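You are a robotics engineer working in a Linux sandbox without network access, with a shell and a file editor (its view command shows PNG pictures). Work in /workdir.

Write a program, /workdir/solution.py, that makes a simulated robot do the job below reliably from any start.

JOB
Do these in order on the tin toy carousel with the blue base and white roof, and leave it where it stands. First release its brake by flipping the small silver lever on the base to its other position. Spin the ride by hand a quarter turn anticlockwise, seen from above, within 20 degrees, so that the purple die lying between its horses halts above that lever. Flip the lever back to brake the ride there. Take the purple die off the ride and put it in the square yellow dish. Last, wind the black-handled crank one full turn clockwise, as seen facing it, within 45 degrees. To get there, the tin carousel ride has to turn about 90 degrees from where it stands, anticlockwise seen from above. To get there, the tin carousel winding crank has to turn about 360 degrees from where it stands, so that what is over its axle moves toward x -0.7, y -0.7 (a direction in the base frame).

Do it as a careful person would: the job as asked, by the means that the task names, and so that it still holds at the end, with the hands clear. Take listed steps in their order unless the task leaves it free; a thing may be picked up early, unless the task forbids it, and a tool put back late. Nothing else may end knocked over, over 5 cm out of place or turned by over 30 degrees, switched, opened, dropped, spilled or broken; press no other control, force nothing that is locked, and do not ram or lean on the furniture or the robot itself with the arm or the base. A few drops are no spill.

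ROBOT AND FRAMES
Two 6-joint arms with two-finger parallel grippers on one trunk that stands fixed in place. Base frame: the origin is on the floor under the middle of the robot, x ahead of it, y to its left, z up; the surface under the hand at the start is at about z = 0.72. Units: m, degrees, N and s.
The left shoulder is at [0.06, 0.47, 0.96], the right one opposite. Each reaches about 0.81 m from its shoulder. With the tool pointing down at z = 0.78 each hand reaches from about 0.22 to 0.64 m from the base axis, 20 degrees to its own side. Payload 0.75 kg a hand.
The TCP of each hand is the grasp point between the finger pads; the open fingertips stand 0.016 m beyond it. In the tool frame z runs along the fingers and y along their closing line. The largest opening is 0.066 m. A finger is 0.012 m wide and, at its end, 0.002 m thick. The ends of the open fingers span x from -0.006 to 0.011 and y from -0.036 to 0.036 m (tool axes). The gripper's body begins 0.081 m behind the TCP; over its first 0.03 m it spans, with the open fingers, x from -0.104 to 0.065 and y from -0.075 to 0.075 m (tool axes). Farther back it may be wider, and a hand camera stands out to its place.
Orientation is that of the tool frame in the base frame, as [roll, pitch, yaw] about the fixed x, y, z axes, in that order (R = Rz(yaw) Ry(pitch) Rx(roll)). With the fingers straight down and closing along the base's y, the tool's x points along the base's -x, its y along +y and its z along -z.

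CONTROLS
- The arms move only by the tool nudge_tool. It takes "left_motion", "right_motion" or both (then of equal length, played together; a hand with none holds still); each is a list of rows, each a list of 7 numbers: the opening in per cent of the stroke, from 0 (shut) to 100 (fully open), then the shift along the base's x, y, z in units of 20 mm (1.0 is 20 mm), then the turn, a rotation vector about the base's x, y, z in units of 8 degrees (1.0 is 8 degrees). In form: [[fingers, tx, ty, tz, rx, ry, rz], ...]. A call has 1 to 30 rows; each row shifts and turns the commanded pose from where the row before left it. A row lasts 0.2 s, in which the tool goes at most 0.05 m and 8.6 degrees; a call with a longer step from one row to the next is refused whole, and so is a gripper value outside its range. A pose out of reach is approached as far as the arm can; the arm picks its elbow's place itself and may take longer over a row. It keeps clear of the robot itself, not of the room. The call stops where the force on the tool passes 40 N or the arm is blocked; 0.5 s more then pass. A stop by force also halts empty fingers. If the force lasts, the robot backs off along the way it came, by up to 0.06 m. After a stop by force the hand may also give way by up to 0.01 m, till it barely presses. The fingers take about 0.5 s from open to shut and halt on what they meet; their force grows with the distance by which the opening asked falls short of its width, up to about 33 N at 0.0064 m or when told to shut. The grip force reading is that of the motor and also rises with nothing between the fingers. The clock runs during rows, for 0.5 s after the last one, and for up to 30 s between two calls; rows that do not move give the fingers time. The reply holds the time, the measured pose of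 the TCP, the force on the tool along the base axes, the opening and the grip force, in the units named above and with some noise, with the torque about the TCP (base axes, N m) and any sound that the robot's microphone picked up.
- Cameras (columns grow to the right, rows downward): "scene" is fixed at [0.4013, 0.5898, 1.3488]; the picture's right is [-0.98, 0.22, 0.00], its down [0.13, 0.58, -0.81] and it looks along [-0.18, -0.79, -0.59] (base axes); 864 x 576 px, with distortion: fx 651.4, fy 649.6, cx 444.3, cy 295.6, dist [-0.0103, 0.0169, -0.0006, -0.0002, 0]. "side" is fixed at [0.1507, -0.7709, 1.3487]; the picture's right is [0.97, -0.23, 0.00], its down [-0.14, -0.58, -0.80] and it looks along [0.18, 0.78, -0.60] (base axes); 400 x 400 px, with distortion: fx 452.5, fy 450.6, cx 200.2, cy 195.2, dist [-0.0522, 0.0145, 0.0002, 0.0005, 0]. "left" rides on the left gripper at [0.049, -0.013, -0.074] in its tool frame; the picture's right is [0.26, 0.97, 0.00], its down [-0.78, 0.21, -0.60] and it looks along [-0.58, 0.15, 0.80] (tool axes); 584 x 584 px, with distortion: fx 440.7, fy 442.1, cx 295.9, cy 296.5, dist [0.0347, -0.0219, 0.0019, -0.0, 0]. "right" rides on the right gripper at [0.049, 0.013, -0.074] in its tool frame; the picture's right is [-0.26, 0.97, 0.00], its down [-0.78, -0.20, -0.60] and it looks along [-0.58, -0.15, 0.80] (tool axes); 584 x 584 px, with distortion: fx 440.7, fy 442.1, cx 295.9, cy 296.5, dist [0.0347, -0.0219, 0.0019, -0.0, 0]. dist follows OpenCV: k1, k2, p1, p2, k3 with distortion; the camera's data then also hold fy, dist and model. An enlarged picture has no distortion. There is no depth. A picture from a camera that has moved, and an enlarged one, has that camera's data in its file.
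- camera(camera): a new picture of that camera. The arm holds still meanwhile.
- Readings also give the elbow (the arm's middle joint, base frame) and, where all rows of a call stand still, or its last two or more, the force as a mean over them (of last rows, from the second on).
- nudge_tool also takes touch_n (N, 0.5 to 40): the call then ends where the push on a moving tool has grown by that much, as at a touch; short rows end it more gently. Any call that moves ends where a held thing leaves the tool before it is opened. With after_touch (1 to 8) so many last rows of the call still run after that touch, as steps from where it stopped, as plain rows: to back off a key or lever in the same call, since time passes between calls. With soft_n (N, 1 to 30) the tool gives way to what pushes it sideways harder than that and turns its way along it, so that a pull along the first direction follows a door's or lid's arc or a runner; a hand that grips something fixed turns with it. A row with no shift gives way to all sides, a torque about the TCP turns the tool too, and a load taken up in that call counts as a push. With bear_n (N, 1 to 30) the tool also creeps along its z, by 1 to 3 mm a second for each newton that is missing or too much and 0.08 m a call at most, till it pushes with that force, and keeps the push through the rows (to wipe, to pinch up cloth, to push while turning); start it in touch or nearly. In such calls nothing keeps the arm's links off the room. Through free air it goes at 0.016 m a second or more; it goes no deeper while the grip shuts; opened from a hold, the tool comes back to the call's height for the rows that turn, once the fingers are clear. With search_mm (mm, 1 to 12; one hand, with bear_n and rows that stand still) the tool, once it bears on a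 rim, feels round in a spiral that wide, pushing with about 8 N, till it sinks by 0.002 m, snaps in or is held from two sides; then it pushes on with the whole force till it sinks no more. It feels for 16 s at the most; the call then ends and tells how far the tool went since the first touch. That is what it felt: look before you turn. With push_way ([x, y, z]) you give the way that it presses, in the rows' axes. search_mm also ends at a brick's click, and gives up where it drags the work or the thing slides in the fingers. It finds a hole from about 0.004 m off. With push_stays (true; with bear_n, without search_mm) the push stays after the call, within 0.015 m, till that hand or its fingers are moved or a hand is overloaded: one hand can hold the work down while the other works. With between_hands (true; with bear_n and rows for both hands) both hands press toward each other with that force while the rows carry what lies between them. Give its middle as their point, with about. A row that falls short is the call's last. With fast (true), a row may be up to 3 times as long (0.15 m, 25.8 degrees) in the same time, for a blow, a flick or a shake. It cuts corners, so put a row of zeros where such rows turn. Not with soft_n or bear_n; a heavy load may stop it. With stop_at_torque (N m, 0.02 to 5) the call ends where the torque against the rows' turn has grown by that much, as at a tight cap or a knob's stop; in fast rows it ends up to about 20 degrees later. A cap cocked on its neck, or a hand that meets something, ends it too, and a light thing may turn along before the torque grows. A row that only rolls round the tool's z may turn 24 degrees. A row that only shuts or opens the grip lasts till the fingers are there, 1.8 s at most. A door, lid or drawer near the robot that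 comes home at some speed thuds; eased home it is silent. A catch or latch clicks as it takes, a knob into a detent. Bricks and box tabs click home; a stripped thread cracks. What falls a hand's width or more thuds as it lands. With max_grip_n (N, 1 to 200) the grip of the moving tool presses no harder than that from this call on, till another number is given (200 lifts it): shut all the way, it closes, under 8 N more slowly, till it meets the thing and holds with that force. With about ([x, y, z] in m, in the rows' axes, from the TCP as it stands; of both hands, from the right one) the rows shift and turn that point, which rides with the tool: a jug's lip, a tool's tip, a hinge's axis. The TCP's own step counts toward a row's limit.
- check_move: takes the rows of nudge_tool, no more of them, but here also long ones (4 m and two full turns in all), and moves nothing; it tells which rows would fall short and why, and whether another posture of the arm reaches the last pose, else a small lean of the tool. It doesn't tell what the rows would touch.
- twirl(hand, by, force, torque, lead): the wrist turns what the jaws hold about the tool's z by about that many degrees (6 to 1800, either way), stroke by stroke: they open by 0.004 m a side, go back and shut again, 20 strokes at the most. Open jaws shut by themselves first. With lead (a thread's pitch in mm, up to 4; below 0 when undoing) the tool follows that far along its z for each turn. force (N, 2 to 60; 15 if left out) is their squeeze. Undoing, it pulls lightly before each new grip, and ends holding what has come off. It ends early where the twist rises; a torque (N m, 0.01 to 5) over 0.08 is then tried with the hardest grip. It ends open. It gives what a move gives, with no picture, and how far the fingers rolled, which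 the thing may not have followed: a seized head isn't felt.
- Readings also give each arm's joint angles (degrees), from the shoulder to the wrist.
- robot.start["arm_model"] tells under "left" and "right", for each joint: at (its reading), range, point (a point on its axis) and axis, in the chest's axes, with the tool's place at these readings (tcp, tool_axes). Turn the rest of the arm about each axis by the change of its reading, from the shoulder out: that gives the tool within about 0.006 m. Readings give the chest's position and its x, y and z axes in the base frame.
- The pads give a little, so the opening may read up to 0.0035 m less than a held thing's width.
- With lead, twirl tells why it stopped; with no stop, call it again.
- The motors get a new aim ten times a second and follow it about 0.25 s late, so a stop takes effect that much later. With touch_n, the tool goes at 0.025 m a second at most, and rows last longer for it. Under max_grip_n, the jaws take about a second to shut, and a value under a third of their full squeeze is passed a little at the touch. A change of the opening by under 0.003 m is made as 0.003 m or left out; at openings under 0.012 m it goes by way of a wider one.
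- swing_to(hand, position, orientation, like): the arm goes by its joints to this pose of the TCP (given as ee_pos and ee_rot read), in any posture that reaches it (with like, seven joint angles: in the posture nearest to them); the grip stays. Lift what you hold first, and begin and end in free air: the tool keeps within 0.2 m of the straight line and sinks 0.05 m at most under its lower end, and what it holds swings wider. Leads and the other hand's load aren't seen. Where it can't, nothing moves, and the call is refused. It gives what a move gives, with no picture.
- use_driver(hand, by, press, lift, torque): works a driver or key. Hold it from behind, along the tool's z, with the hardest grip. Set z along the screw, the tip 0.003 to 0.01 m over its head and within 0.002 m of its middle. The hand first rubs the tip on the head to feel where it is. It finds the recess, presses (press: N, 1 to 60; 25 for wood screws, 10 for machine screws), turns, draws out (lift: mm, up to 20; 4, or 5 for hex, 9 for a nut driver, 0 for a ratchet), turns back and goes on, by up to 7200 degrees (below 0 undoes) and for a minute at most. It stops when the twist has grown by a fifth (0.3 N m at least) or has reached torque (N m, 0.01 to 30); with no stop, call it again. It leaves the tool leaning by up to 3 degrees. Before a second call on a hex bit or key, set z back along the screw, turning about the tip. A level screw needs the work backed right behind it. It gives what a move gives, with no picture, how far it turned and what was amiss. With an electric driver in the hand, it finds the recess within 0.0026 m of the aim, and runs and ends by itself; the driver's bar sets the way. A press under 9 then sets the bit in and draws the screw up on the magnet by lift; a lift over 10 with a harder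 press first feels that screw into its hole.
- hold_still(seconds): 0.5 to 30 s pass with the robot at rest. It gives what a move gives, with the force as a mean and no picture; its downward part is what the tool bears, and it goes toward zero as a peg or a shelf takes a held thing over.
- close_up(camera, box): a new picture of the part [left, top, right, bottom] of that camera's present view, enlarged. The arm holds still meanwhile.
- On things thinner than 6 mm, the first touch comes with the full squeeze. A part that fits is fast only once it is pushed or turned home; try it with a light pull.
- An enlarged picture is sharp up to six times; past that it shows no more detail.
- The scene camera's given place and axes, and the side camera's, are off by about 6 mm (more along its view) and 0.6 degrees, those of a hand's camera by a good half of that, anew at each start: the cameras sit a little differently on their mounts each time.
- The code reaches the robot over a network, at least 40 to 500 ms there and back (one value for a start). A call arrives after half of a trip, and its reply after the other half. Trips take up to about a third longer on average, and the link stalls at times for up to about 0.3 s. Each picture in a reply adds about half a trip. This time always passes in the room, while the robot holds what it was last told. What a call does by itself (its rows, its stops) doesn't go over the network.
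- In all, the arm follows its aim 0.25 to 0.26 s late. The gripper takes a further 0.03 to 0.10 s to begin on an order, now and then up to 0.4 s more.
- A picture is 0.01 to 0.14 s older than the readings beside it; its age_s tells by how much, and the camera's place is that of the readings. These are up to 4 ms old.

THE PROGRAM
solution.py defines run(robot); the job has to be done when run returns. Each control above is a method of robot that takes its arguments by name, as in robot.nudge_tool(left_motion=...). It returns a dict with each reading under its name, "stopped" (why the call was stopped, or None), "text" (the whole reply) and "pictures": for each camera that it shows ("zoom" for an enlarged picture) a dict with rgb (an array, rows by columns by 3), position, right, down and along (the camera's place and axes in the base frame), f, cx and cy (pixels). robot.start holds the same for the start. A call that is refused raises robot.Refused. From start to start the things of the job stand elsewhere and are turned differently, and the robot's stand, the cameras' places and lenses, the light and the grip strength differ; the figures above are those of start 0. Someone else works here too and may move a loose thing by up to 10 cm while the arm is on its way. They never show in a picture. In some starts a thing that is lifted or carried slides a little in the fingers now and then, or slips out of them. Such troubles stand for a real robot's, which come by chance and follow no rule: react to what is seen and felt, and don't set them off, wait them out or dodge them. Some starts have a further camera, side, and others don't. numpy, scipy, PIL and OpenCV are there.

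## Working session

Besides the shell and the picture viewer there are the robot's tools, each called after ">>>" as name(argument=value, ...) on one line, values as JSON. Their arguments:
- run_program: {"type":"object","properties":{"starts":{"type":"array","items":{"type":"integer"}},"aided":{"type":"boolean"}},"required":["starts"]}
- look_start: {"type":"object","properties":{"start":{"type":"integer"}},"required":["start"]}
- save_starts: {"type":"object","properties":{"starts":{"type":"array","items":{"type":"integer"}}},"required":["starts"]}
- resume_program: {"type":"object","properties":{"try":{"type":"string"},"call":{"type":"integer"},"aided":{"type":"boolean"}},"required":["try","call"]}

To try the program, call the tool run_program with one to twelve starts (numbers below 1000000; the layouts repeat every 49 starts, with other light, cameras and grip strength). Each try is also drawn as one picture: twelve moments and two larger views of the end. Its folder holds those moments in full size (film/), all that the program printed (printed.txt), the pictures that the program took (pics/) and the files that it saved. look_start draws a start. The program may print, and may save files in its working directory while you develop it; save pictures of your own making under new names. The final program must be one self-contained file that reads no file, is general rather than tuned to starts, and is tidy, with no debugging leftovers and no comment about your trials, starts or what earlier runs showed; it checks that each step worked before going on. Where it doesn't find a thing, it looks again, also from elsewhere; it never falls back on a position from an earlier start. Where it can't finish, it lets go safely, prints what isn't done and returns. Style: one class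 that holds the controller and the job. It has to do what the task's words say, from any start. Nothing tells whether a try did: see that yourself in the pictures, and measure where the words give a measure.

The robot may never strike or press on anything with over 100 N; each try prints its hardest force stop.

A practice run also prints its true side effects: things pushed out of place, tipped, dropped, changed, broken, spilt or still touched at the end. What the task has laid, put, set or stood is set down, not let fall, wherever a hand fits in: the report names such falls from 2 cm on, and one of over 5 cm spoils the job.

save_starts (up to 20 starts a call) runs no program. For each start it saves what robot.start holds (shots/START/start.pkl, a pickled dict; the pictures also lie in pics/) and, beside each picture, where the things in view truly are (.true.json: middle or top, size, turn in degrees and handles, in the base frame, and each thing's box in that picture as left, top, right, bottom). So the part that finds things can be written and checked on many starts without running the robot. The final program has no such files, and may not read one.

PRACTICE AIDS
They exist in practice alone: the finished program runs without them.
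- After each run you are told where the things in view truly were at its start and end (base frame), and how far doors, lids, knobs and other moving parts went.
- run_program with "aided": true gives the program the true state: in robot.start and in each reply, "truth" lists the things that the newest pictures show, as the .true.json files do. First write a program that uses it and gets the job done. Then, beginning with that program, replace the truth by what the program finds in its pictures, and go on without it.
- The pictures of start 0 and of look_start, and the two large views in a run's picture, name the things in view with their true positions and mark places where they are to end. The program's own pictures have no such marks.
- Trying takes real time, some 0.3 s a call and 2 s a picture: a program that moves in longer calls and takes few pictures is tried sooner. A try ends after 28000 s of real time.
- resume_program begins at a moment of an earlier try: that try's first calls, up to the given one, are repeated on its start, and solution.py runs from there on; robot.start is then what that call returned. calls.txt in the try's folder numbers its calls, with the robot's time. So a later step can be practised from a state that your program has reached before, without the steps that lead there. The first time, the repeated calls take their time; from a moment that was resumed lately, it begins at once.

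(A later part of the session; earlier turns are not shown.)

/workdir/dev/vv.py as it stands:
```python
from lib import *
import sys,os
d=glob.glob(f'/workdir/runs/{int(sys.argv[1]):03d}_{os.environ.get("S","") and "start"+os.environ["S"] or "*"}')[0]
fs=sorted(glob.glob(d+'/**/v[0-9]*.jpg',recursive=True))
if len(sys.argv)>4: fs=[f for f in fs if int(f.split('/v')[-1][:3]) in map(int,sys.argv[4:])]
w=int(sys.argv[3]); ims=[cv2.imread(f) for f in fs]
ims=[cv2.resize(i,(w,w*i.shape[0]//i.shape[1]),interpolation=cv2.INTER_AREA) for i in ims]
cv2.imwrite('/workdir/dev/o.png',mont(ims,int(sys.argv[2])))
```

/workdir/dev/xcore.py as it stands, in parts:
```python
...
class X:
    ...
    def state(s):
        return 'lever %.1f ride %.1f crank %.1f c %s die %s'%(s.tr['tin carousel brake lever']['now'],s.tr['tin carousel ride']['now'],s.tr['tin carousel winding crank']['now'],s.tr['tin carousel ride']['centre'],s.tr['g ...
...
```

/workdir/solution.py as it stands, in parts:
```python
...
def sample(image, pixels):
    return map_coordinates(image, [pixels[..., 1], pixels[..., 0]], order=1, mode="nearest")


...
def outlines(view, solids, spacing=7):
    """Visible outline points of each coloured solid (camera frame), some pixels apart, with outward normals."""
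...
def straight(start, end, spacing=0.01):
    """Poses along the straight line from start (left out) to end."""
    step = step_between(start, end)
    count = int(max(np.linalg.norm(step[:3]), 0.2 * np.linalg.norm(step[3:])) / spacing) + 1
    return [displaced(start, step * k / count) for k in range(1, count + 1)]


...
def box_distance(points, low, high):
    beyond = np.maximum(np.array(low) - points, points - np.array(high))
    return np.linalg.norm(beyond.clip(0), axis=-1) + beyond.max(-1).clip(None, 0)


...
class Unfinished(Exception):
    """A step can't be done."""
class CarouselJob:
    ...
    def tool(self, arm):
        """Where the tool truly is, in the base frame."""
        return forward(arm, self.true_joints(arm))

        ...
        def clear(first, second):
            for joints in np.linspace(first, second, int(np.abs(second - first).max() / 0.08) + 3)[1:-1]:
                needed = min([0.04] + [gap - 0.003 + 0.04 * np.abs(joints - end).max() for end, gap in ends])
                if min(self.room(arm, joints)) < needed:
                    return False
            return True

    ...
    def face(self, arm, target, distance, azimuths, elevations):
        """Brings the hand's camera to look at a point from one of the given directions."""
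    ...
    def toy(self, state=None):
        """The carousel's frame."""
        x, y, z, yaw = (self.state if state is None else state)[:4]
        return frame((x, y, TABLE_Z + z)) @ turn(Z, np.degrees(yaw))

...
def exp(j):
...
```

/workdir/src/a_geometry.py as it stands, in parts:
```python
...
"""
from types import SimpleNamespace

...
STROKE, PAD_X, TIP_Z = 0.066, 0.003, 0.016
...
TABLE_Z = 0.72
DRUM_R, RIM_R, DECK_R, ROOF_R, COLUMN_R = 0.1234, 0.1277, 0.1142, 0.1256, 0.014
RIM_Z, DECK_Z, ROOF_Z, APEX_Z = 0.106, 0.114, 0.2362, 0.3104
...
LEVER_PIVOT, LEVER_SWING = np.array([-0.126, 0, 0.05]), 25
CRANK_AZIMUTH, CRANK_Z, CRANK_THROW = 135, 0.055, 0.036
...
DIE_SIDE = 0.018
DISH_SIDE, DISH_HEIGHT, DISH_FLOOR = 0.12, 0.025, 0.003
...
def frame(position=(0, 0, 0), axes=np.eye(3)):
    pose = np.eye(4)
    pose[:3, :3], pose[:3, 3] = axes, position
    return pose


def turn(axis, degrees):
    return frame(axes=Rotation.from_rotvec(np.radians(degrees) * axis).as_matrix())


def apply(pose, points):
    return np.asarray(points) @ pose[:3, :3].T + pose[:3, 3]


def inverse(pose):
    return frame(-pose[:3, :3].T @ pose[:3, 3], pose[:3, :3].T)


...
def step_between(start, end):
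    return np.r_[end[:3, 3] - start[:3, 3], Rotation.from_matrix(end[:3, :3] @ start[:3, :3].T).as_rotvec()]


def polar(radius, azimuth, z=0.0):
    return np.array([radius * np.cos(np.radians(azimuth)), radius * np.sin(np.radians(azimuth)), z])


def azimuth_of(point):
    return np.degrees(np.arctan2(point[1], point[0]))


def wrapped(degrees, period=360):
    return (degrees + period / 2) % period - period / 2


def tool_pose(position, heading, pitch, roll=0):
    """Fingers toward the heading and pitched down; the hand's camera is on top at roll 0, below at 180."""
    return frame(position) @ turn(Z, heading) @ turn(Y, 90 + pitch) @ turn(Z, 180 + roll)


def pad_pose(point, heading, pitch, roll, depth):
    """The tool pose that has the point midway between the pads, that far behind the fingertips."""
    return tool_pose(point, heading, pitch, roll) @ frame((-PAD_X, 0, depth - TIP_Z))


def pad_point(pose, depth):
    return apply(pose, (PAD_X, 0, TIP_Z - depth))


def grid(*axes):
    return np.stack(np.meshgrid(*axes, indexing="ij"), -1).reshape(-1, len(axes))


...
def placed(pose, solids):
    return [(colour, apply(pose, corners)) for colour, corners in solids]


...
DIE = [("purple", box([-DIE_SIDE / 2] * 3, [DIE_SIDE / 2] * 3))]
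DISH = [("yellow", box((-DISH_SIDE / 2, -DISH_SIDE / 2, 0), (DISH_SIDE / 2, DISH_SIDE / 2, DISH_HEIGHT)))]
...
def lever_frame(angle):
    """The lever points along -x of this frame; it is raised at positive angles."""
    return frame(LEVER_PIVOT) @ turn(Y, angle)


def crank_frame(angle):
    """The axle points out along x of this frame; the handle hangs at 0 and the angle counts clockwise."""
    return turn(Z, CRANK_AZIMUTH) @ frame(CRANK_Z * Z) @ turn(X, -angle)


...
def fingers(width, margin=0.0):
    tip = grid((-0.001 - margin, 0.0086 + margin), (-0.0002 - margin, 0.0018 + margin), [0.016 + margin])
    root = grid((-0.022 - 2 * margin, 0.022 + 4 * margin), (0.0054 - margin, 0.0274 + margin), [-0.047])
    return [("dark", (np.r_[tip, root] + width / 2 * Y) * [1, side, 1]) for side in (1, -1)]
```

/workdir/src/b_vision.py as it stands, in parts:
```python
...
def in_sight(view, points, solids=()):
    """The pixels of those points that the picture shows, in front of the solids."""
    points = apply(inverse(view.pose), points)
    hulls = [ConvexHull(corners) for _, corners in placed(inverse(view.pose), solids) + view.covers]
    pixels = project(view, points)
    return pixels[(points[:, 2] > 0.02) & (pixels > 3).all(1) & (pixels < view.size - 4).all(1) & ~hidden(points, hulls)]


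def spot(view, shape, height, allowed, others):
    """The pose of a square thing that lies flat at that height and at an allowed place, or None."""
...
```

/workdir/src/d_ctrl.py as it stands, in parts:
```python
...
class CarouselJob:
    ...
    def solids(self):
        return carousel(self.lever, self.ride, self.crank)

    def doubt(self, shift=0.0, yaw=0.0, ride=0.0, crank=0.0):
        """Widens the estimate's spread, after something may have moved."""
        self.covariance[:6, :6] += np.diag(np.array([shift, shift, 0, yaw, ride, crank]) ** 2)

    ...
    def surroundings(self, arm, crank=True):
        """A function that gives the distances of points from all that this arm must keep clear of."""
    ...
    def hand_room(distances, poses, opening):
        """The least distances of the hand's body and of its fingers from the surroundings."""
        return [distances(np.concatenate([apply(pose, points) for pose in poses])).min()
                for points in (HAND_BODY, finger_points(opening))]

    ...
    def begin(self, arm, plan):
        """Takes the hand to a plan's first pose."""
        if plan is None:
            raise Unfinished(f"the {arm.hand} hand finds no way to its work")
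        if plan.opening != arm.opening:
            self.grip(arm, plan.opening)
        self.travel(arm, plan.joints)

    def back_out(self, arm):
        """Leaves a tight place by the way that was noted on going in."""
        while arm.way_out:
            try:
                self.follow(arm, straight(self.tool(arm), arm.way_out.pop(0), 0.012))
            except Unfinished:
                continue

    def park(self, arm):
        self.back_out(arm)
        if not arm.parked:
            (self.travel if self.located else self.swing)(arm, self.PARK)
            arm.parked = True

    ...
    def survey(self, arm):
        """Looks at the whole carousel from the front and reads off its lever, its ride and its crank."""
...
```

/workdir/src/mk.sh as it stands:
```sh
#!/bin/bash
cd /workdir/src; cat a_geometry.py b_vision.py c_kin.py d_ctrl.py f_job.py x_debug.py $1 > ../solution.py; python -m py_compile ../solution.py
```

```bash
cd /workdir/src; cat > f_job.py <<'E'
    def ready(self, arm):
        """Makes sure that the arm has had a look at the whole carousel since it was last located."""
        if not (self.located and arm.calibrated):
            self.survey(arm)

    # ------------------------------------------------------------ holding the carousel

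    def steady(self, arm):
        """Presses the shut fingertips on the rim of the base: lever and crank are stiff enough to shift the toy."""
        distances, plans = self.surroundings(arm), []
        azimuths, sign = ((125, 135), -1) if arm is self.left else ((205, 215, 225), 1)
        for azimuth, aside, pitch, roll in grid(azimuths, (0, 15, 30), (35, 45), (-90, 90)):
            press = pad_pose(polar(0.122, azimuth, RIM_Z), azimuth + 180 + sign * aside, pitch, roll, 0)
            poses = [frame(polar(0.05, azimuth, 0.03)) @ press, frame(0.01 * Z) @ press, press]
            merit = min(0.02, self.hand_room(distances, poses, 0)[0]) - 0.00005 * (aside + abs(azimuth - azimuths[0]))
            plans.append(SimpleNamespace(poses=poses, opening=0.0, merit=merit))
        plan = self.choose(arm, plans)
        self.begin(arm, plan)
        self.look(arm)
        arm.way_out = plan.poses[1::-1]
        self.glide(arm, plan.poses[1], 0.003)
        self.look(arm)
        self.glide(arm, frame(0.002 * Z) @ plan.poses[2])
        if not self.follow(arm, [plan.poses[2]] * 3, np.outer((-7, -14, -20), Z)):
            raise Unfinished("the press on the rim was stopped")
        if np.linalg.norm((self.tool(arm) - plan.poses[2])[:3, 3]) > 0.008:
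            raise Unfinished("the fingertips have missed the rim")

    # ------------------------------------------------------------ the lever

    @staticmethod
    def lever_plan(goal, heading, pitch, twist):
        """A finger's pad lifts the lever from below; the back of the shut fingers presses it down."""
        way = np.sign(goal)
        opening, aside = (0.04, 0.02) if way > 0 else (0.0, 0.007)

        def pose(angle, gap=0.0, back=0.0):
            corner = apply(lever_frame(angle), (-0.0275 if way > 0 else -0.025, -0.005 * (way > 0), -way * (0.0025 + gap)))
            return pad_pose(corner, heading, pitch, -90 - twist, 0.012) @ frame((0, aside, -back))

        return SimpleNamespace(opening=opening, pose=pose, poses=[
            frame(0.04 * Z) @ pose(-goal, 0.006, 0.08), pose(-goal, 0.006, 0.035), pose(-goal, 0.006), pose(goal)])

    def flip_lever(self, goal):
        arm, way = self.right, np.sign(goal)
        distances, plans = self.surroundings(arm), []
        for heading, pitch, twist in grid(range(35, 70, 5), range(23, 42, 3), (30, 40) if way > 0 else (0, 15, 30)):
            plan = self.lever_plan(goal, heading, pitch, twist)
            body, tips = self.hand_room(distances, plan.poses, plan.opening)
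            slant = -plan.poses[2][:3, 2] @ lever_frame(-LEVER_SWING)[:3, 2]
            plan.merit, plan.name = min(body, 0.016) + min(tips, 0.008) - 0.025 * slant, (heading, pitch, twist, body, tips)
            plans.append(plan)
        plan = self.choose(arm, plans)
        self.begin(arm, plan)
        self.look(arm)
        arm.way_out = plan.poses[1::-1]
        self.glide(arm, plan.poses[1], 0.003)
        self.look(arm)
        self.glide(arm, plan.poses[2], spacing=0.006)
        for push in range(2, 32, 2):
            angle = np.degrees(np.arcsin(np.clip((self.tool(arm) - plan.pose(0))[2, 3] / 0.025, -1, 1)))
            if angle * way > 15 or "click" in self.reply.get("heard", ""):
                break
            angle = np.clip(angle + 10 * way, -20, 20)
            self.follow(arm, [plan.pose(angle)], [way * push * lever_frame(min(angle * way, 0) * way)[:3, 2]])
        self.lever = goal
        arm.way_out = [plan.pose(goal, 0.007), plan.pose(goal, 0.007, 0.04), plan.poses[0]]
        self.back_out(arm)
        self.doubt(0.003, 1.5)

    def set_lever(self, goal):
        """Tells whether the lever is at that angle afterwards."""
        for arm in (self.left, self.right) if goal > 0 else (self.right,):
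            self.ready(arm)
        if self.lever != goal:
            if goal > 0:
                self.steady(self.left)
            self.flip_lever(goal)
            self.back_out(self.left)
            self.survey(self.right)
        return self.lever == goal

    # ------------------------------------------------------------ the ride

    def drag_roof(self, degrees):
        """Turns the ride with the shut fingertips resting on its roof."""
        arm, radius, height = self.right, 0.095, 0.2645
        middle = azimuth_of(apply(inverse(self.toy()), arm.points[1]))
        start, distances, plans = middle - degrees / 2, self.surroundings(arm), []
        for aside, pitch, roll in grid((-25, 0, 25), (25, 40, 55), (0, -90, 90, 180)):
            def pose(angle, lift=0.0, axes=(middle + 180 + aside, pitch, roll)):
                return pad_pose(polar(radius, start + angle, height + lift), *axes, 0)

            poses = [pose(0, 0.045), pose(0), pose(degrees / 2), pose(degrees), pose(degrees, 0.045)]
            merit = min(0.03, self.hand_room(distances, poses, 0)[0]) - 0.0001 * abs(pitch - 40)
            plans.append(SimpleNamespace(pose=pose, poses=poses, opening=0.0, merit=merit, name=(aside, pitch, roll)))
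        plan = self.choose(arm, plans)
        self.begin(arm, plan)
        arm.way_out = [plan.poses[0]]
        self.glide(arm, plan.pose(0, 0.007), 0.003)
        self.follow(arm, [plan.pose(0, -0.002)], [-4 * Z])
        first, turned = azimuth_of(pad_point(self.tool(arm), 0)), 0.0
        self.doubt(0.001, 0.5, 0.05 * abs(degrees) + 2)
        for _ in range(8):
            angles = turned + np.linspace(0.25, 1, 4) * np.clip(degrees - turned, -22, 22)
            arm.way_out = [plan.pose(angles[-1], 0.045)]
            going = self.follow(arm, [plan.pose(angle, -0.002) for angle in angles], [-4 * Z] * 4)
            turned = wrapped(azimuth_of(pad_point(self.tool(arm), 0)) - first)
            if not going or (degrees - turned) * np.sign(degrees) < 2.5:
                break
        self.state[self.RIDE] += turned
        arm.way_out = [frame(0.045 * Z) @ self.tool(arm)]
        self.back_out(arm)

    def turn_ride(self):
        """Tells whether the ride stands a quarter turn on, as far toward having the die over the lever as that allows."""
        goal = self.first_ride + 90
        self.ready(self.right)
        for _ in range(4):
            if abs(goal - self.ride) < 4:
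                return True
            self.drag_roof(np.clip(goal - self.ride, -100, 100))
            view = self.survey(self.right)
            die = spot(view, DIE, DECK_Z + DIE_SIDE / 2, self.on_deck, self.solids())
            if die is not None:
                rest = wrapped(180 - azimuth_of(die[:3, 3])) + self.ride - self.first_ride - 90
                goal = self.first_ride + 90 + np.clip(rest, -8, 8)
        return abs(self.first_ride + 90 - self.ride) < 13

    # ------------------------------------------------------------ the die

    @staticmethod
    def on_deck(point):
        return np.hypot(*point[:2]) < RIM_R

    def on_table(self, point):
        x, y, _ = apply(self.toy(), point)
        return np.hypot(*point[:2]) > DRUM_R and 0.17 < x < 0.74 and abs(y) < 0.65

    def in_dish(self, point):
        return self.dish is not None and np.abs(apply(inverse(self.dish), point)[:2]).max() < DISH_SIDE / 2

    def spot_die(self, view, near=None):
        """The die on the ride, on the table or in the dish; with near, only within a few centimetres of that pose."""
        for height, place in ((DECK_Z, self.on_deck), (0.001, self.on_table)):
            def allowed(point, place=place):
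                return place(point) and (near is None or np.linalg.norm(point - near[:3, 3]) < 0.04)

            die = spot(view, DIE, height + DIE_SIDE / 2, allowed, self.solids())
            if die is not None:
                return die
        return None

    def spot_dish(self, view):
        return spot(view, DISH, 0, self.on_table, self.solids())

    def table_views(self, cameras, places):
        """Pictures of the table: by those fixed cameras, then by the hands' cameras at the places and all around."""
        for camera in cameras:
            yield self.take_view(camera)
        around = [apply(inverse(self.toy()), (x, y, TABLE_Z))
                  for x, y in ((0.42, -0.32), (0.3, -0.1), (0.62, -0.3), (0.3, -0.48), (0.32, 0.15), (0.5, 0.32))]
        for place in list(places) + around:
            arm = self.right if apply(self.toy(), place)[1] < 0.1 else self.left
            self.park(arm.other)
            if self.face(arm, place * (1, 1, 0), 0.3, range(90, 271, 30), (50, 70)):
                yield self.take_view(arm.hand)

    def find_dish(self):
        for view in self.table_views(self.fixed_cameras, [] if self.dish is None else [self.dish[:3, 3]]):
            dish = self.spot_dish(view)
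            if dish is not None:
                self.dish = dish
                return
        raise Unfinished("the dish isn't to be seen")

    def find_die(self):
        """Looks for the die where it was last known to be, then on the ride, then all over the table."""
        def views():
            if self.die is not None and not self.on_deck(self.die[:3, 3]):
                yield from islice(self.table_views([], [self.die[:3, 3]]), 1)
            yield self.survey(self.right)
            yield from self.table_views(self.fixed_cameras, [])
            yield self.survey(self.left)

        for view in views():
            die = self.spot_die(view)
            if die is not None:
                self.die, dish = die, self.spot_dish(view)
                self.dish = self.dish if dish is None else dish
                return
        raise Unfinished("the die isn't to be seen")

    def die_plan(self, heading, pitch, depth):
        """On the ride the hand comes in level between two horses; on the table it comes down along its fingers."""
        centre = self.die[:3, 3]
        slant = np.radians(wrapped(heading - azimuth_of(self.die[:3, 0]), 90))
        opening = DIE_SIDE * (np.cos(slant) + abs(np.sin(slant))) + (0.011 if self.on_deck(centre) else 0.018)

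        def pose(back):
            grasp = pad_pose(self.die[:3, 3] + 0.0015 * Z, heading, pitch, 0, depth)
            if self.on_deck(centre):
                return frame(polar(-back, heading, 0.1 * back)) @ grasp
            return grasp @ frame(-back * Z)

        far = max(0.06, 0.155 - np.hypot(*centre[:2]))
        return SimpleNamespace(opening=opening, pose=pose, far=far, slant=abs(slant), depth=depth, name=(heading, pitch, depth),
                               poses=[pose(back) for back in (far, 0.04, 0.02, 0.01, 0)])

    def plan_pick(self, arm):
        centre, distances, plans = self.die[:3, 3], self.surroundings(arm), []
        if self.on_deck(centre):
            gap = azimuth_of(centre) - wrapped(azimuth_of(centre) - self.ride, 90)
            choices = grid(gap + 180 + np.arange(-36, 37, 4), (19, 23, 27), (0.006, 0.009))
        else:
            choices = grid(azimuth_of(self.die[:3, 0]) + np.arange(0, 360, 15), (50, 65, 80), [0.006])
        for choice in choices:
            plan = self.die_plan(*choice)
            body, tips = self.hand_room(lambda points: np.minimum(distances(points), self.dish_distance(points)),
                                        plan.poses, plan.opening)
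            plan.merit = min(body, 0.009) + 2 * min(tips, 0.003) + 0.5 * plan.depth - 0.005 * plan.slant
            plan.name += (body, tips)
            if min(body, tips) > -0.004:
                plans.append(plan)
        return self.choose(arm, plans)

    def dish_distance(self, points):
        """Distances from the wall of the dish."""
        local = apply(inverse(self.dish), points)
        section = np.c_[np.abs(local[:, :2]).max(1), local[:, 2]]
        return box_distance(section, (DISH_SIDE / 2 - 0.006, -1), (DISH_SIDE / 2, DISH_HEIGHT))

    def pick_die(self):
        """Takes the die with the hand that gets at it best, and returns that arm."""
        options = []
        for arm, bonus in ((self.right, 0.008), (self.left, 0)):
            plan = self.plan_pick(arm)
            if plan:
                options.append((plan.score + bonus, arm, plan))
        if not options:
            raise Unfinished("no hand gets at the die")
        _, arm, plan = max(options, key=lambda option: option[0])
        self.ready(arm)
        self.park(arm.other)
        self.begin(arm, plan)
        arm.way_out = [plan.pose(plan.far)]
        planned, seen = self.die, False
        for back, tolerance in ((0.04, 0.003), (0.018, 0.002), (0, 0.0015)):
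            view = self.look(arm) if self.on_deck(planned[:3, 3]) else self.take_view(arm.hand)
            die = self.spot_die(view, self.die)
            if die is not None:
                self.die, seen = die, True
            if np.linalg.norm((self.die - planned)[:3, 3]) > 0.015 or (back == 0 and not seen):
                raise Unfinished("the die isn't where it was")
            self.glide(arm, plan.pose(back), tolerance, 0.006)
        self.grip(arm, 0)
        arm.depth, arm.way_out = plan.depth, [frame(0.004 * Z) @ plan.pose(0), plan.pose(plan.far + 0.01)]
        if not self.holds_die(arm):
            self.grip(arm, plan.opening)
        self.back_out(arm)
        if not self.holds_die(arm):
            raise Unfinished("the die isn't in the fingers")
        return arm

    @staticmethod
    def holds_die(arm):
        return arm.opening == 0 and 0.011 < arm.width < 0.028

    def plan_set_down(self, arm, points):
        distances, plans = self.surroundings(arm), []
        for point in points:
            for heading, pitch in grid(range(-90, 91, 15), (45, 55, 65, 75)):
                pose = pad_pose(point + (0, 0, DIE_SIDE * 0.8), heading, pitch, 0, arm.depth)
                poses = [frame(0.06 * Z) @ pose, pose]
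                body = self.hand_room(lambda spots: np.minimum(distances(spots), self.dish_distance(spots)), poses, 0.035)[0]
                if body > 0.006:
                    plans.append(SimpleNamespace(poses=poses, opening=0, merit=min(body, 0.025), point=point, name=(heading, pitch, body)))
        return self.choose(arm, plans)

    def dish_below(self, arm):
        """Tells whether the hand's camera shows the floor of the dish around its middle."""
        view = self.take_view(arm.hand)
        floor = [polar(radius, azimuth, DISH_FLOOR) for radius in (0.02, 0.035) for azimuth in range(0, 360, 10)]
        die = placed(frame(pad_point(self.tool(arm), arm.depth)), [(None, 2 * DIE[0][1])])
        pixels = in_sight(view, apply(self.dish, floor), die)
        view.result = (len(pixels), np.mean(sample(view.maps["yellow"], pixels) > 0.4))
        return len(pixels) > 10 and np.mean(sample(view.maps["yellow"], pixels) > 0.4) > 0.9

    def set_down(self, arm, plan):
        """Lowers the die from the plan's first pose and lets go of it."""
        arm.way_out = [plan.poses[0]]
        self.follow(arm, straight(self.tool(arm), frame(0.008 * Z) @ plan.poses[1]))
        self.follow(arm, straight(self.tool(arm), plan.poses[1], 0.004))
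        self.die = frame(pad_point(self.tool(arm), arm.depth))
        self.grip(arm, min(arm.width + 0.016, 0.04))
        self.back_out(arm)

    def lay_aside(self, arm):
        """Lays the die on the table in front of the robot, where both hands reach it."""
        points = [apply(inverse(self.toy()), (x, y, TABLE_Z)) for x, y in grid((0.3, 0.34), (-0.1, -0.05, 0))]
        points = [point * (1, 1, 0) for point in points if not self.in_dish(point)]
        plan = self.plan_set_down(arm, sorted(points, key=lambda point: -min(np.hypot(*point[:2]), 0.22))[:2])
        self.begin(arm, plan)
        self.set_down(arm, plan)

    def deliver_die(self, arm):
        for _ in range(3):
            plan = self.plan_set_down(arm, [apply(self.dish, DISH_FLOOR * Z)])
            if plan is None:
                return self.lay_aside(arm)
            self.begin(arm, plan)
            if not self.holds_die(arm):
                self.die = frame(pad_point(self.tool(arm), 0) * (1, 1, 0))
                raise Unfinished("the die has slipped out")
            if self.dish_below(arm):
                return self.set_down(arm, plan)
            self.find_dish()
        raise Unfinished("the dish isn't under the hand")

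    def move_die(self):
        """Tells whether the die is seen to lie in the dish."""
        for arm in self.arms.values():
            if self.holds_die(arm):
                self.deliver_die(arm)
        if self.dish is None:
            self.find_dish()
        for _ in range(3):
            self.find_die()
            if self.in_dish(self.die[:3, 3]):
                return True
            self.deliver_die(self.pick_die())
        return False

    # ------------------------------------------------------------ the crank

    def plan_crank(self, arm):
        distances, plans, angle = self.surroundings(arm, crank=False), [], self.crank
        for lean, pitch in grid((-20, 0, 20), (55, 60, 65)):
            def pose(angle, back=0.0, axes=(crank_frame(0) @ turn(X, lean) @ tool_pose(0 * X, 180, pitch))[:3, :3]):
                point = apply(crank_frame(angle), (0.173, 0, -CRANK_THROW))
                return frame(point, axes) @ frame((-PAD_X, 0, 0.01 - TIP_Z - back))

            poses = [pose(angle, 0.08)] + [pose(angle + more) for more in (0, 90, 180, 270)]
            merit = min(0.025, self.hand_room(distances, poses, 0.036)[0])
            plans.append(SimpleNamespace(pose=pose, poses=poses, opening=0.036, merit=merit, name=(lean, pitch)))
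        return self.choose(arm, plans)

    def turn_crank(self, goal):
        """Grips the handle and leads it round, pushing as hard as it takes to keep up."""
        arm = self.left
        plan = self.plan_crank(arm)
        self.begin(arm, plan)
        self.look(arm)
        arm.way_out = [plan.poses[0]]
        self.glide(arm, plan.pose(self.crank, 0.035), 0.003)
        self.look(arm)
        self.glide(arm, plan.pose(self.crank), 0.003, 0.006)
        self.grip(arm, 0, self.CRANK_GRIP)
        push, stalls = 4.0, 0
        try:
            while goal - self.crank > 4 and stalls < 6 and arm.width > 0.014:
                before = self.crank
                angles = before + np.linspace(0.25, 1, 4) * min(24, goal - before)
                self.follow(arm, [plan.pose(angle) for angle in angles], [-push * crank_frame(angle)[:3, 1] for angle in angles])
                if arm.width > 0.014:
                    _, y, z = apply(inverse(crank_frame(before)), pad_point(self.tool(arm), 0.01))
                    self.state[self.CRANK] += np.degrees(np.arctan2(-y, -z))
                push = np.clip(push + 0.2 * (angles[-1] - self.crank - 3), 0, 20)
                stalls = stalls + 1 if self.crank < before + 2 else 0
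                self.note('crank', push)
        finally:
            self.follow(arm, [self.tool(arm)], [0 * Z])
            self.grip(arm, plan.opening)
            arm.way_out = [self.tool(arm) @ frame(-0.07 * Z)]
            self.doubt(0.003, 1.5, 0.5, 10)

    CRANK_GRIP = 15

    def wind_crank(self):
        """Tells whether the crank is seen to stand one turn on."""
        goal = self.first_crank + 360
        for arm in (self.right, self.left):
            self.ready(arm)
        if goal - self.crank > 20:
            self.steady(self.right)
            self.turn_crank(goal)
            for arm in (self.left, self.right):
                self.back_out(arm)
            self.survey(self.left)
        return abs(goal - self.crank) <= 20

    # ------------------------------------------------------------ the job

    def inspect(self):
        """Notes how the carousel stands before anything is done."""
        self.survey(self.left)
        self.first_lever, self.first_ride, self.first_crank = self.lever, self.ride, self.crank
        return True

    def run(self):
        steps = [("finding the carousel", self.inspect),
                 ("releasing the brake", lambda: self.set_lever(-self.first_lever)),
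                 ("turning the ride", self.turn_ride),
                 ("braking the ride", lambda: self.set_lever(self.first_lever)),
                 ("putting the die in the dish", self.move_die),
                 ("winding the crank", self.wind_crank)]
        while steps and self.setbacks < 6:
            try:
                self.note('step', steps[0][0])
                if not steps[0][1]():
                    raise Unfinished("it hasn't come out right")
                steps, self.setbacks = steps[1:], 0
            except (Unfinished, self.robot.Refused) as problem:
                print(f"Setback in {steps[0][0]}: {problem}")
                self.setbacks += 1
                self.recover()
        self.finish()
        print("Not done: " + ", ".join(name for name, _ in steps) if steps else "The job is done.")

    def recover(self):
        for arm in (self.left, self.right):
            self.back_out(arm)
        self.left.calibrated = self.right.calibrated = False
        self.doubt(0.005, 2)

    def finish(self):
        """Lays down what is still held and takes both hands clear."""
        for arm in self.arms.values():
            for action in ([self.lay_aside] if self.holds_die(arm) else []) + [self.park]:
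                try:
                    action(arm)
                except (Unfinished, self.robot.Refused) as problem:
                    print(f"While clearing away: {problem}")

    def note(self, *words):
        pass

E
sed -i 's/^from types import SimpleNamespace/from itertools import islice\nfrom types import SimpleNamespace/' a_geometry.py
cat > x_debug.py <<'E'

# ================================================================ debug
import pickle,time,traceback
np.set_printoptions(precision=4,suppress=True,linewidth=170)
LOG=open('trace.txt','w')
def say(*a): print(*a,file=LOG,flush=True)
def draw(view,solids,im=None):
    if im is None: im=view.rgb[:,:,::-1].copy()
    sol=placed(inverse(view.pose),[(c or 'x',v) for c,v in solids])
    for e in outlines(view,sol,3):
        for u in e.pixels.round().astype(int): im[u[1],u[0]]=(0,255,0) if e.colour!='x' else (255,255,0)
    return im
class Spy:
    def __init__(s,robot):
        s.r=robot; s.start=robot.start; s.Refused=robot.Refused; s.tr={}; s.n=0; s.log=[]; s.keep(robot.start)
    def keep(s,r):
        for t in r.get('truth',[]): s.tr[t['name']]=t
    def __getattr__(s,k):
        def call(**kw):
            try: r=getattr(s.r,k)(**kw)
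            except s.Refused as e: say('   REFUSED',k,str(e)[:300]); raise
            s.n+=1; s.keep(r)
            s.log.append((k,kw,{a:b for a,b in r.items() if a!='pictures'}))
            if r.get('stopped'): say('   STOPPED',s.n,r['stopped'][:110])
            if r.get('heard'): say('   HEARD',s.n,r['heard'])
            return r
        return call
    def truth(s):
        try: return '| T lev %.0f ride %.1f crank %.0f c %s y %.0f'%(s.tr['tin carousel brake lever']['now'],s.tr['tin carousel ride']['now'],s.tr['tin carousel winding crank']['now'],s.tr['tin carousel ride']['centre'][:2],s.tr['tin carousel']['yaw']+135)
        except KeyError: return ''
class Dev(CarouselJob):
    def __init__(s,robot):
        s.views={}; s.last_view=None
        super().__init__(Spy(robot))
    def take_view(s,camera):
        v=super().take_view(camera); s.last_view=v; v.n=s.robot.n; s.views[v.n]=(camera,v.pose,v.covers,s.lever,s.ride,s.crank,dict(s.robot.tr),s.toy()); s.snap(v); return v
    def look(s,arm):
        before=s.tool(arm)
        try: return super().look(arm)
        finally:
            w=s.last_view; d=step_between(before,s.tool(arm)); s.views[w.n]=(arm.hand,w.pose,w.covers,s.lever,s.ride,s.crank,dict(s.robot.tr),s.toy())
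            say(' look',s.robot.n,arm.hand[0],'m %.2f h %d'%(w.result.match,w.result.hits),'jump',(d[:3]*1e3).round(1),'%.1f'%np.degrees(np.linalg.norm(d[3:])),'ride %.1f crank %.0f yaw %.1f'%(s.ride,s.crank,s.state[3]),s.robot.truth())
            s.snap(w)
    def read_parts(s,v):
        super().read_parts(v)
        say('  parts lever',s.lever,v.lever_scores.round(2),'crank %.2f/%.2f'%(v.crank_scores.max(),np.median(v.crank_scores)),'ride %.2f/%.2f'%(v.ride_scores.max(),np.median(v.ride_scores)),np.round(v.quarter_scores,1))
    def spot_die(s,v,near=None):
        d=super().spot_die(v,near); t=s.robot.tr.get('game die')
        if d is None: say('  die none',v.n)
        else:
            say('  die',v.n,(d[:3,3]*1e3).round(1),'yaw %.0f'%(azimuth_of(d[:3,0])%90),'' if t is None else 'T %s yaw %.0f'%((apply(inverse(s.toy()),t['centre'])*1e3).round(0),(t['yaw']-s.state[3])%90)); s.snap(v,placed(d,DIE))
        return d
    def spot_dish(s,v):
        d=super().spot_dish(v); t=s.robot.tr.get('finished badge dish')
        if d is None: say('  dish none',v.n)
        else: say('  dish',v.n,(d[:3,3]*1e3).round(1),'' if t is None else 'T %s'%(apply(inverse(s.toy()),t['centre'])*1e3).round(0)); s.snap(v,placed(d,DISH))
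        return d
    def dish_below(s,arm):
        r=super().dish_below(arm); say('  below',r,s.last_view.result); s.snap(s.last_view,placed(s.dish,DISH)); return r
    def choose(s,arm,plans):
        t=time.process_time(); p=super().choose(arm,plans)
        say('  plan',arm.hand[0],len(plans),'%.1fs'%(time.process_time()-t),None if p is None else '%s merit %.1f score %.1f q %s'%(np.array(getattr(p,'name',())),p.merit*1e3,p.score*1e3,np.degrees(p.joints).round()))
        return p
    def glide(s,arm,pose,*a,**k):
        n=s.robot.n
        try: super().glide(arm,pose,*a,**k)
        finally: say('  glide',n,s.robot.n,arm.hand[0],'err',(step_between(pose,s.tool(arm))[:3]*1e3).round(1),s.forces(arm),s.robot.truth())
    def follow(s,arm,poses,pushes=None):
        r=super().follow(arm,poses,pushes)
        if pushes is not None: say('  push',s.robot.n,arm.hand[0],'%.0f'%np.linalg.norm(pushes[-1]),'err',(step_between(poses[-1],s.tool(arm))[:3]*1e3).round(0),s.forces(arm),s.robot.truth())
        return r
    def grip(s,arm,*a,**k):
        super().grip(arm,*a,**k); say('  grip',s.robot.n,arm.hand[0],s.forces(arm))
    def forces(s,arm): return 'F %s w %.1f g %.0f'%(np.round(s.reply[arm.hand+'_force']),arm.width*1e3,s.reply[arm.hand+'_grip_force'])
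    def note(s,*w):
        if w[0]=='step': say('STEP',s.robot.n,w[1])
        else: say('     ',w[0],'%.0f'%s.crank,'hold',np.round(s.reply['right_force']))
    def recover(s):
        say('SETBACK',s.robot.n,traceback.format_exc().strip().split('\n')[-1]); super().recover()
    def snap(s,w,extra=()):
        w.extra=getattr(w,'extra',[])+list(extra)
        im=draw(w,s.solids()+w.extra)
        cv2.putText(im,'%d'%w.n,(5,25),0,0.8,(0,255,255),2); cv2.imwrite('v%03d.jpg'%w.n,im)
def run(robot):
    j=Dev(robot)
    try: exp(j)
    finally: pickle.dump(j.robot.log,open('log.pkl','wb')); pickle.dump(j.views,open('views.pkl','wb')); print('cpu %.0f'%time.process_time())
E
echo "def exp(j): j.run()" > e0.py; ./mk.sh e0.py; python3 -m pyflakes ../solution.py 2>&1 | head
```

```text
python3.13: No module named pyflakes
```

>>> run_program(starts=[0], aided=true)

```text
start 0: the program ran to its end; ended at 657 s after 427 calls; force stops 1, the hardest at 40 N; side effects: none; picture: runs/016_start0/film.png
truly, at the start (base frame, m): tin carousel brake lever middle [0.38, 0.001, 0.763], turned to -0.0 degrees (shut 0.0, open 50.0); tin carousel ride middle [0.52, 0.0, 0.95], turned to 0.0 degrees (shut 0.0, open 360.0); game die middle [0.524, 0.049, 0.843], turned -129.0 degrees; finished badge dish middle [0.428, -0.324, 0.732], turned -7.0 degrees; tin carousel winding crank middle [0.404, 0.116, 0.744], turned to -0.0 degrees (shut 0.0, open 360.0); tin carousel middle [0.52, 0.0, 0.773], turned -135.0 degrees
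truly, at the end (base frame, m): tin carousel brake lever middle [0.397, 0.024, 0.777], turned to 50.0 degrees (shut 0.0, open 50.0); tin carousel ride middle [0.537, 0.018, 0.95], turned to -2013.0 degrees (shut 0.0, open 360.0); game die middle [0.51, -0.023, 0.843], turned 20.0 degrees; finished badge dish middle [0.428, -0.324, 0.732], turned -7.0 degrees; tin carousel winding crank middle [0.425, 0.137, 0.744], turned to 0.0 degrees (shut 0.0, open 360.0); toy truck middle [0.33, -0.56, 0.733], turned -140.0 degrees
truly, parts that move: tin carousel brake lever turns from 0 (shut) to 50 (open) degrees: -0 at the start, -0 to 50 on the way, 50 at the end; tin carousel ride turns from 0 (shut) to 360 (open) degrees: 0 at the start, -2014 to 85.9 on the way, -2013 at the end; tin carousel winding crank turns from 0 (shut) to 360 (open) degrees: -0 at the start, -0 to -0 on the way, 0 at the end
Setback in turning the ride: it hasn't come out right
Setback in turning the ride: it hasn't come out right
Setback in turning the ride: it hasn't come out right
Setback in turning the ride: it hasn't come out right
Setback in turning the ride: it hasn't come out right
Setback in turning the ride: it hasn't come out right
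Not done: turning the ride, braking the ride, putting the die in the dish, winding the crank
cpu 63
```

```bash
cd /workdir; head -75 runs/016_start0/trace.txt | cut -c1-170; python3 dev/vv.py 16 5 360 $(ls runs/016_start0/v*.jpg | head -15 | sed 's/.*\/v0*//; s/.jpg//')
```

```text
STEP 0 finding the carousel
  plan l 33 0.0s [] merit 46.4 score 44.7 q [ 80.  18.  95. -45.  69.  44.]
 look 6 l m 0.86 h 308 jump [-0.8  0.  -1.9] 6.2 ride -0.1 crank 0 yaw 0.6 | T lev -0 ride 0.0 crank -0 c [0.52, 0.0] y 0
  parts lever -25 [0.59 0.23] crank 0.15/0.00 ride 0.67/0.45 [12.9  0.6  3.7  0.5]
 look 7 l m 0.84 h 313 jump [-0.1 -1.   0.1] 0.3 ride -0.1 crank -131 yaw 0.6 | T lev -0 ride 0.0 crank -0 c [0.52, 0.0] y 0
STEP 7 releasing the brake
  plan r 33 0.0s [] merit 46.4 score 43.9 q [ 65.   2. 142.  23. -36.  86.]
 look 12 r m 0.88 h 269 jump [ 12.2 -12.9  -0.8] 3.5 ride -0.1 crank -131 yaw 0.5 | T lev -0 ride 0.0 crank -0 c [0.52, 0.0] y 0
  parts lever -25 [0.44 0.2 ] crank 0.59/0.00 ride 0.64/0.30 [11.1  0.7  0.5  0.6]
 look 13 r m 0.90 h 282 jump [ 0.2 -0.3  0.1] 0.1 ride -0.0 crank -3 yaw 0.5 | T lev -0 ride 0.0 crank -0 c [0.52, 0.0] y 0
  plan l 24 0.0s [] merit 19.2 score 17.1 q [ 28.  20. 124. 106.  35. -47.]
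  grip 14 l F [12. -3.  7.] w 0.0 g 22
 look 17 l m 0.89 h 125 jump [ 2.7  8.  -1. ] 1.9 ride 0.0 crank -3 yaw -0.2 | T lev -0 ride 0.0 crank -0 c [0.52, 0.0] y 0
  glide 17 18 l err [-0.4  0.6 -1.8] F [-12.   9.   5.] w 0.0 g 23 | T lev -0 ride 0.0 crank -0 c [0.52, 0.0] y 0
 look 19 l m 0.96 h 108 jump [ 0.7 -0.2 -1.1] 0.1 ride -0.0 crank -2 yaw -0.2 | T lev -0 ride 0.0 crank -0 c [0.52, 0.0] y 0
  glide 19 20 l err [ 0.2  0.3 -0.8] F [ 3. -2.  5.] w 0.0 g 22 | T lev -0 ride 0.0 crank -0 c [0.52, 0.0] y 0
  push 21 l 20 err [-0. -0. -1.] F [ 3. -2. 32.] w 0.0 g 23 | T lev -0 ride -0.0 crank 0 c [0.52, 0.0] y 0
  plan r 98 0.0s [60.     26.     40.      0.016   0.0121] merit 9.3 score 8.5 q [ 55.  26. 128.  -6. -39.  53.]
  grip 22 r F [0. 2. 7.] w 40.0 g 0
 look 24 r m 0.75 h 197 jump [ 0.2  0.2 -0.4] 0.2 ride 0.1 crank -3 yaw -0.3 | T lev -0 ride 0.0 crank -0 c [0.52, 0.0] y 0
  glide 24 27 r err [-1.1 -0.1 -1.3] F [  5.  10. -12.] w 40.0 g 0 | T lev -0 ride 0.0 crank -0 c [0.52, 0.0] y 0
 look 28 r m 0.60 h 135 jump [-1.   0.1 -0.9] 0.3 ride 0.1 crank -3 yaw -0.3 | T lev -0 ride 0.0 crank -0 c [0.52, 0.0] y 0
  glide 28 30 r err [-0.2  0.5 -0.1] F [-3. -6.  7.] w 40.0 g 0 | T lev -0 ride 0.0 crank -0 c [0.52, 0.0] y 0
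  push 31 r 2 err [ 1. -2. -1.] F [  7.   9. -16.] w 40.3 g 1 | T lev 1 ride 0.0 crank -0 c [0.52, 0.0] y 0
  push 32 r 4 err [ 1. -3. -2.] F [ 11.  13. -20.] w 40.5 g 2 | T lev 5 ride 0.0 crank -0 c [0.52, 0.0] y 0
  push 33 r 6 err [ 1. -2. -3.] F [ -1.  -7. -19.] w 41.0 g 3 | T lev 5 ride 0.0 crank -0 c [0.52, 0.0] y 0
  push 34 r 8 err [ 1. -2. -3.] F [ -1.  -4. -18.] w 41.5 g 5 | T lev 6 ride 0.0 crank -0 c [0.52, 0.0] y 0
  push 35 r 10 err [ 2. -2. -3.] F [ -0.  -7. -22.] w 41.3 g 4 | T lev 7 ride 0.0 crank -0 c [0.52, 0.0] y 0
  push 36 r 12 err [ 3. -2. -4.] F [  4.   1. -29.] w 41.3 g 4 | T lev 7 ride 0.0 crank -0 c [0.52, 0.0] y 0
  push 37 r 14 err [ 2. -2. -4.] F [  4.   2. -30.] w 41.5 g 5 | T lev 8 ride 0.0 crank -0 c [0.52, 0.0] y 0
  push 38 r 16 err [ 3. -2. -3.] F [  3.  -3. -31.] w 41.8 g 5 | T lev 9 ride 0.0 crank -0 c [0.52, 0.0] y 0
  push 39 r 18 err [ 3. -1. -4.] F [  2.  -1. -36.] w 41.8 g 6 | T lev 9 ride 0.0 crank -0 c [0.52, 0.0] y 0
  push 40 r 20 err [ 3. -1. -4.] F [ -1.  -7. -38.] w 41.8 g 6 | T lev 9 ride 0.0 crank -0 c [0.52, 0.0] y 0
   STOPPED 41 stopped in row 3 (right hand): the arm was blocked; the commanded pose is now the measured one
  push 41 r 22 err [ 3. -1. -2.] F [-1. -1. -0.] w 40.5 g 2 | T lev 12 ride 0.0 crank -0 c [0.52, 0.0] y -1
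   STOPPED 42 stopped in row 4 (right hand): the force on the tool passed its limit at 40 N (the readings are from after the
   HEARD 42 click
  push 42 r 24 err [4. 5. 3.] F [3. 4. 0.] w 40.0 g 0 | T lev 50 ride -0.3 crank -0 c [0.522, 0.004] y -3
  plan r 33 0.0s [] merit 46.4 score 45.6 q [ 65.   2. 142.  25. -36.  85.]
 look 51 r m 0.92 h 281 jump [  3.6 -14.    0.4] 2.5 ride 0.1 crank -3 yaw -2.9 | T lev 50 ride -0.3 crank -0 c [0.522, 0.004] y -3
  parts lever 25 [0.01 0.48] crank 0.71/-0.01 ride 0.65/0.37 [11.5  0.9  0.   0.5]
 look 52 r m 0.92 h 282 jump [-0.1 -1.   0.6] 0.4 ride 0.1 crank -3 yaw -3.0 | T lev 50 ride -0.3 crank -0 c [0.522, 0.004] y -3
STEP 52 turning the ride
  plan r 36 0.0s [-25  40   0] merit 30.0 score 28.4 q [ 63.  22.  77. 136. -48.  62.]
  grip 53 r F [ 6. 10. -8.] w 0.0 g 26
  glide 55 59 r err [ 0.2 -1.1 -3.7] F [ 8. 17.  1.] w 0.0 g 26 | T lev 50 ride -1.1 crank -0 c [0.522, 0.004] y -3
  push 60 r 4 err [-1.  0.  4.] F [ 2.  7. 16.] w 0.0 g 26 | T lev 50 ride -2.3 crank -0 c [0.522, 0.004] y -3
  push 61 r 4 err [-5.  1.  3.] F [ 0. 11.  7.] w 0.0 g 26 | T lev 50 ride 16.7 crank -0 c [0.522, 0.004] y -3
  push 62 r 4 err [-6. -1.  3.] F [-3.  6. 10.] w 0.0 g 26 | T lev 50 ride 35.8 crank -0 c [0.524, 0.005] y -3
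  push 63 r 4 err [ 2. -6.  4.] F [-11. -14.  10.] w 0.0 g 26 | T lev 50 ride 59.0 crank -0 c [0.527, 0.007] y -3
  push 64 r 4 err [  6. -10.   4.] F [-10. -15.   6.] w 0.0 g 25 | T lev 50 ride 84.4 crank -0 c [0.527, 0.007] y -3
  plan r 33 0.0s [] merit 31.8 score 30.2 q [ 69.   4. 138.  36. -37.  78.]
 look 69 r m 0.94 h 221 jump [-2.8 -2.9 -0.8] 0.5 ride 83.1 crank -3 yaw -3.4 | T lev 50 ride 83.8 crank -0 c [0.527, 0.007] y -3
  parts lever 25 [-0.01  0.34] crank 0.67/0.02 ride 0.69/0.54 [0.  0.  0.9 2.6]
 look 70 r m 0.96 h 225 jump [-1.1 -0.3  0.2] 0.1 ride 262.7 crank -3 yaw -3.3 | T lev 50 ride 83.8 crank -0 c [0.527, 0.007] y -3
  plan r 36 0.0s [-25  40   0] merit 30.0 score 28.3 q [ 46.  20.  81. 147. -37.  44.]
  glide 72 73 r err [-0.8 -2.   0.5] F [3. 2. 6.] w 0.0 g 26 | T lev 50 ride 83.8 crank -0 c [0.527, 0.007] y -3
  push 74 r 4 err [ 3. -2.  9.] F [ 4.  3. 17.] w 0.0 g 26 | T lev 50 ride 85.9 crank -0 c [0.527, 0.007] y -3
  push 75 r 4 err [ 2. -2.  8.] F [9. 8. 8.] w 0.0 g 26 | T lev 50 ride 63.5 crank -0 c [0.527, 0.007] y -3
  push 76 r 4 err [ 1. -3.  6.] F [8. 9. 6.] w 0.0 g 26 | T lev 50 ride 41.9 crank -0 c [0.527, 0.007] y -3
  push 77 r 4 err [-1.  0.  6.] F [ -7. -13.  10.] w 0.0 g 26 | T lev 50 ride 19.1 crank -0 c [0.527, 0.007] y -3
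  push 78 r 4 err [-0.  1.  6.] F [ -7. -12.   7.] w 0.0 g 26 | T lev 50 ride -3.6 crank -0 c [0.527, 0.007] y -3
  push 79 r 4 err [-0. -0.  6.] F [ -6. -13.   8.] w 0.0 g 25 | T lev 50 ride -11.8 crank -0 c [0.527, 0.007] y -3
  plan r 33 0.0s [] merit 31.8 score 30.3 q [ 69.   5. 138.  36. -37.  78.]
 look 83 r m 0.95 h 224 jump [-1.1  0.6 -0.4] 0.1 ride 167.7 crank -3 yaw -3.2 | T lev 50 ride -10.9 crank -0 c [0.527, 0.007] y -3
  parts lever 25 [0.01 0.47] crank 0.70/0.02 ride 0.69/0.54 [0.1 0.  0.  5.4]
 look 84 r m 0.95 h 223 jump [-0.4 -0.  -0.1] 0.0 ride 348.0 crank -3 yaw -3.1 | T lev 50 ride -10.9 crank -0 c [0.527, 0.007] y -3
  plan r 36 0.0s [-25  40   0] merit 30.0 score 28.3 q [ 46.  20.  80. 147. -37.  44.]
  glide 86 88 r err [ 0.8 -0.7 -0. ] F [4. 3. 7.] w 0.0 g 25 | T lev 50 ride -28.0 crank -0 c [0.527, 0.007] y -3
  push 89 r 4 err [ 6. -8.  4.] F [ 6.  0. 16.] w 0.0 g 26 | T lev 50 ride -21.9 crank -0 c [0.527, 0.007] y -3
  push 90 r 4 err [ 2. -6.  5.] F [8. 4. 7.] w 0.0 g 26 | T lev 50 ride -44.8 crank -0 c [0.527, 0.007] y -3
  push 91 r 4 err [ 0. -5.  5.] F [1. 2. 7.] w 0.0 g 26 | T lev 50 ride -67.1 crank -0 c [0.527, 0.007] y -3
  push 92 r 4 err [-2.  1.  5.] F [ -8. -12.   8.] w 0.0 g 26 | T lev 50 ride -91.9 crank -0 c [0.527, 0.007] y -2
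  push 93 r 4 err [-2.  2.  5.] F [ -6. -13.   9.] w 0.0 g 26 | T lev 50 ride -116.4 crank -0 c [0.527, 0.007] y -2
  push 94 r 4 err [-1.  2.  5.] F [ -7. -13.   8.] w 0.0 g 26 | T lev 50 ride -123.2 crank -0 c [0.527, 0.007] y -2
```

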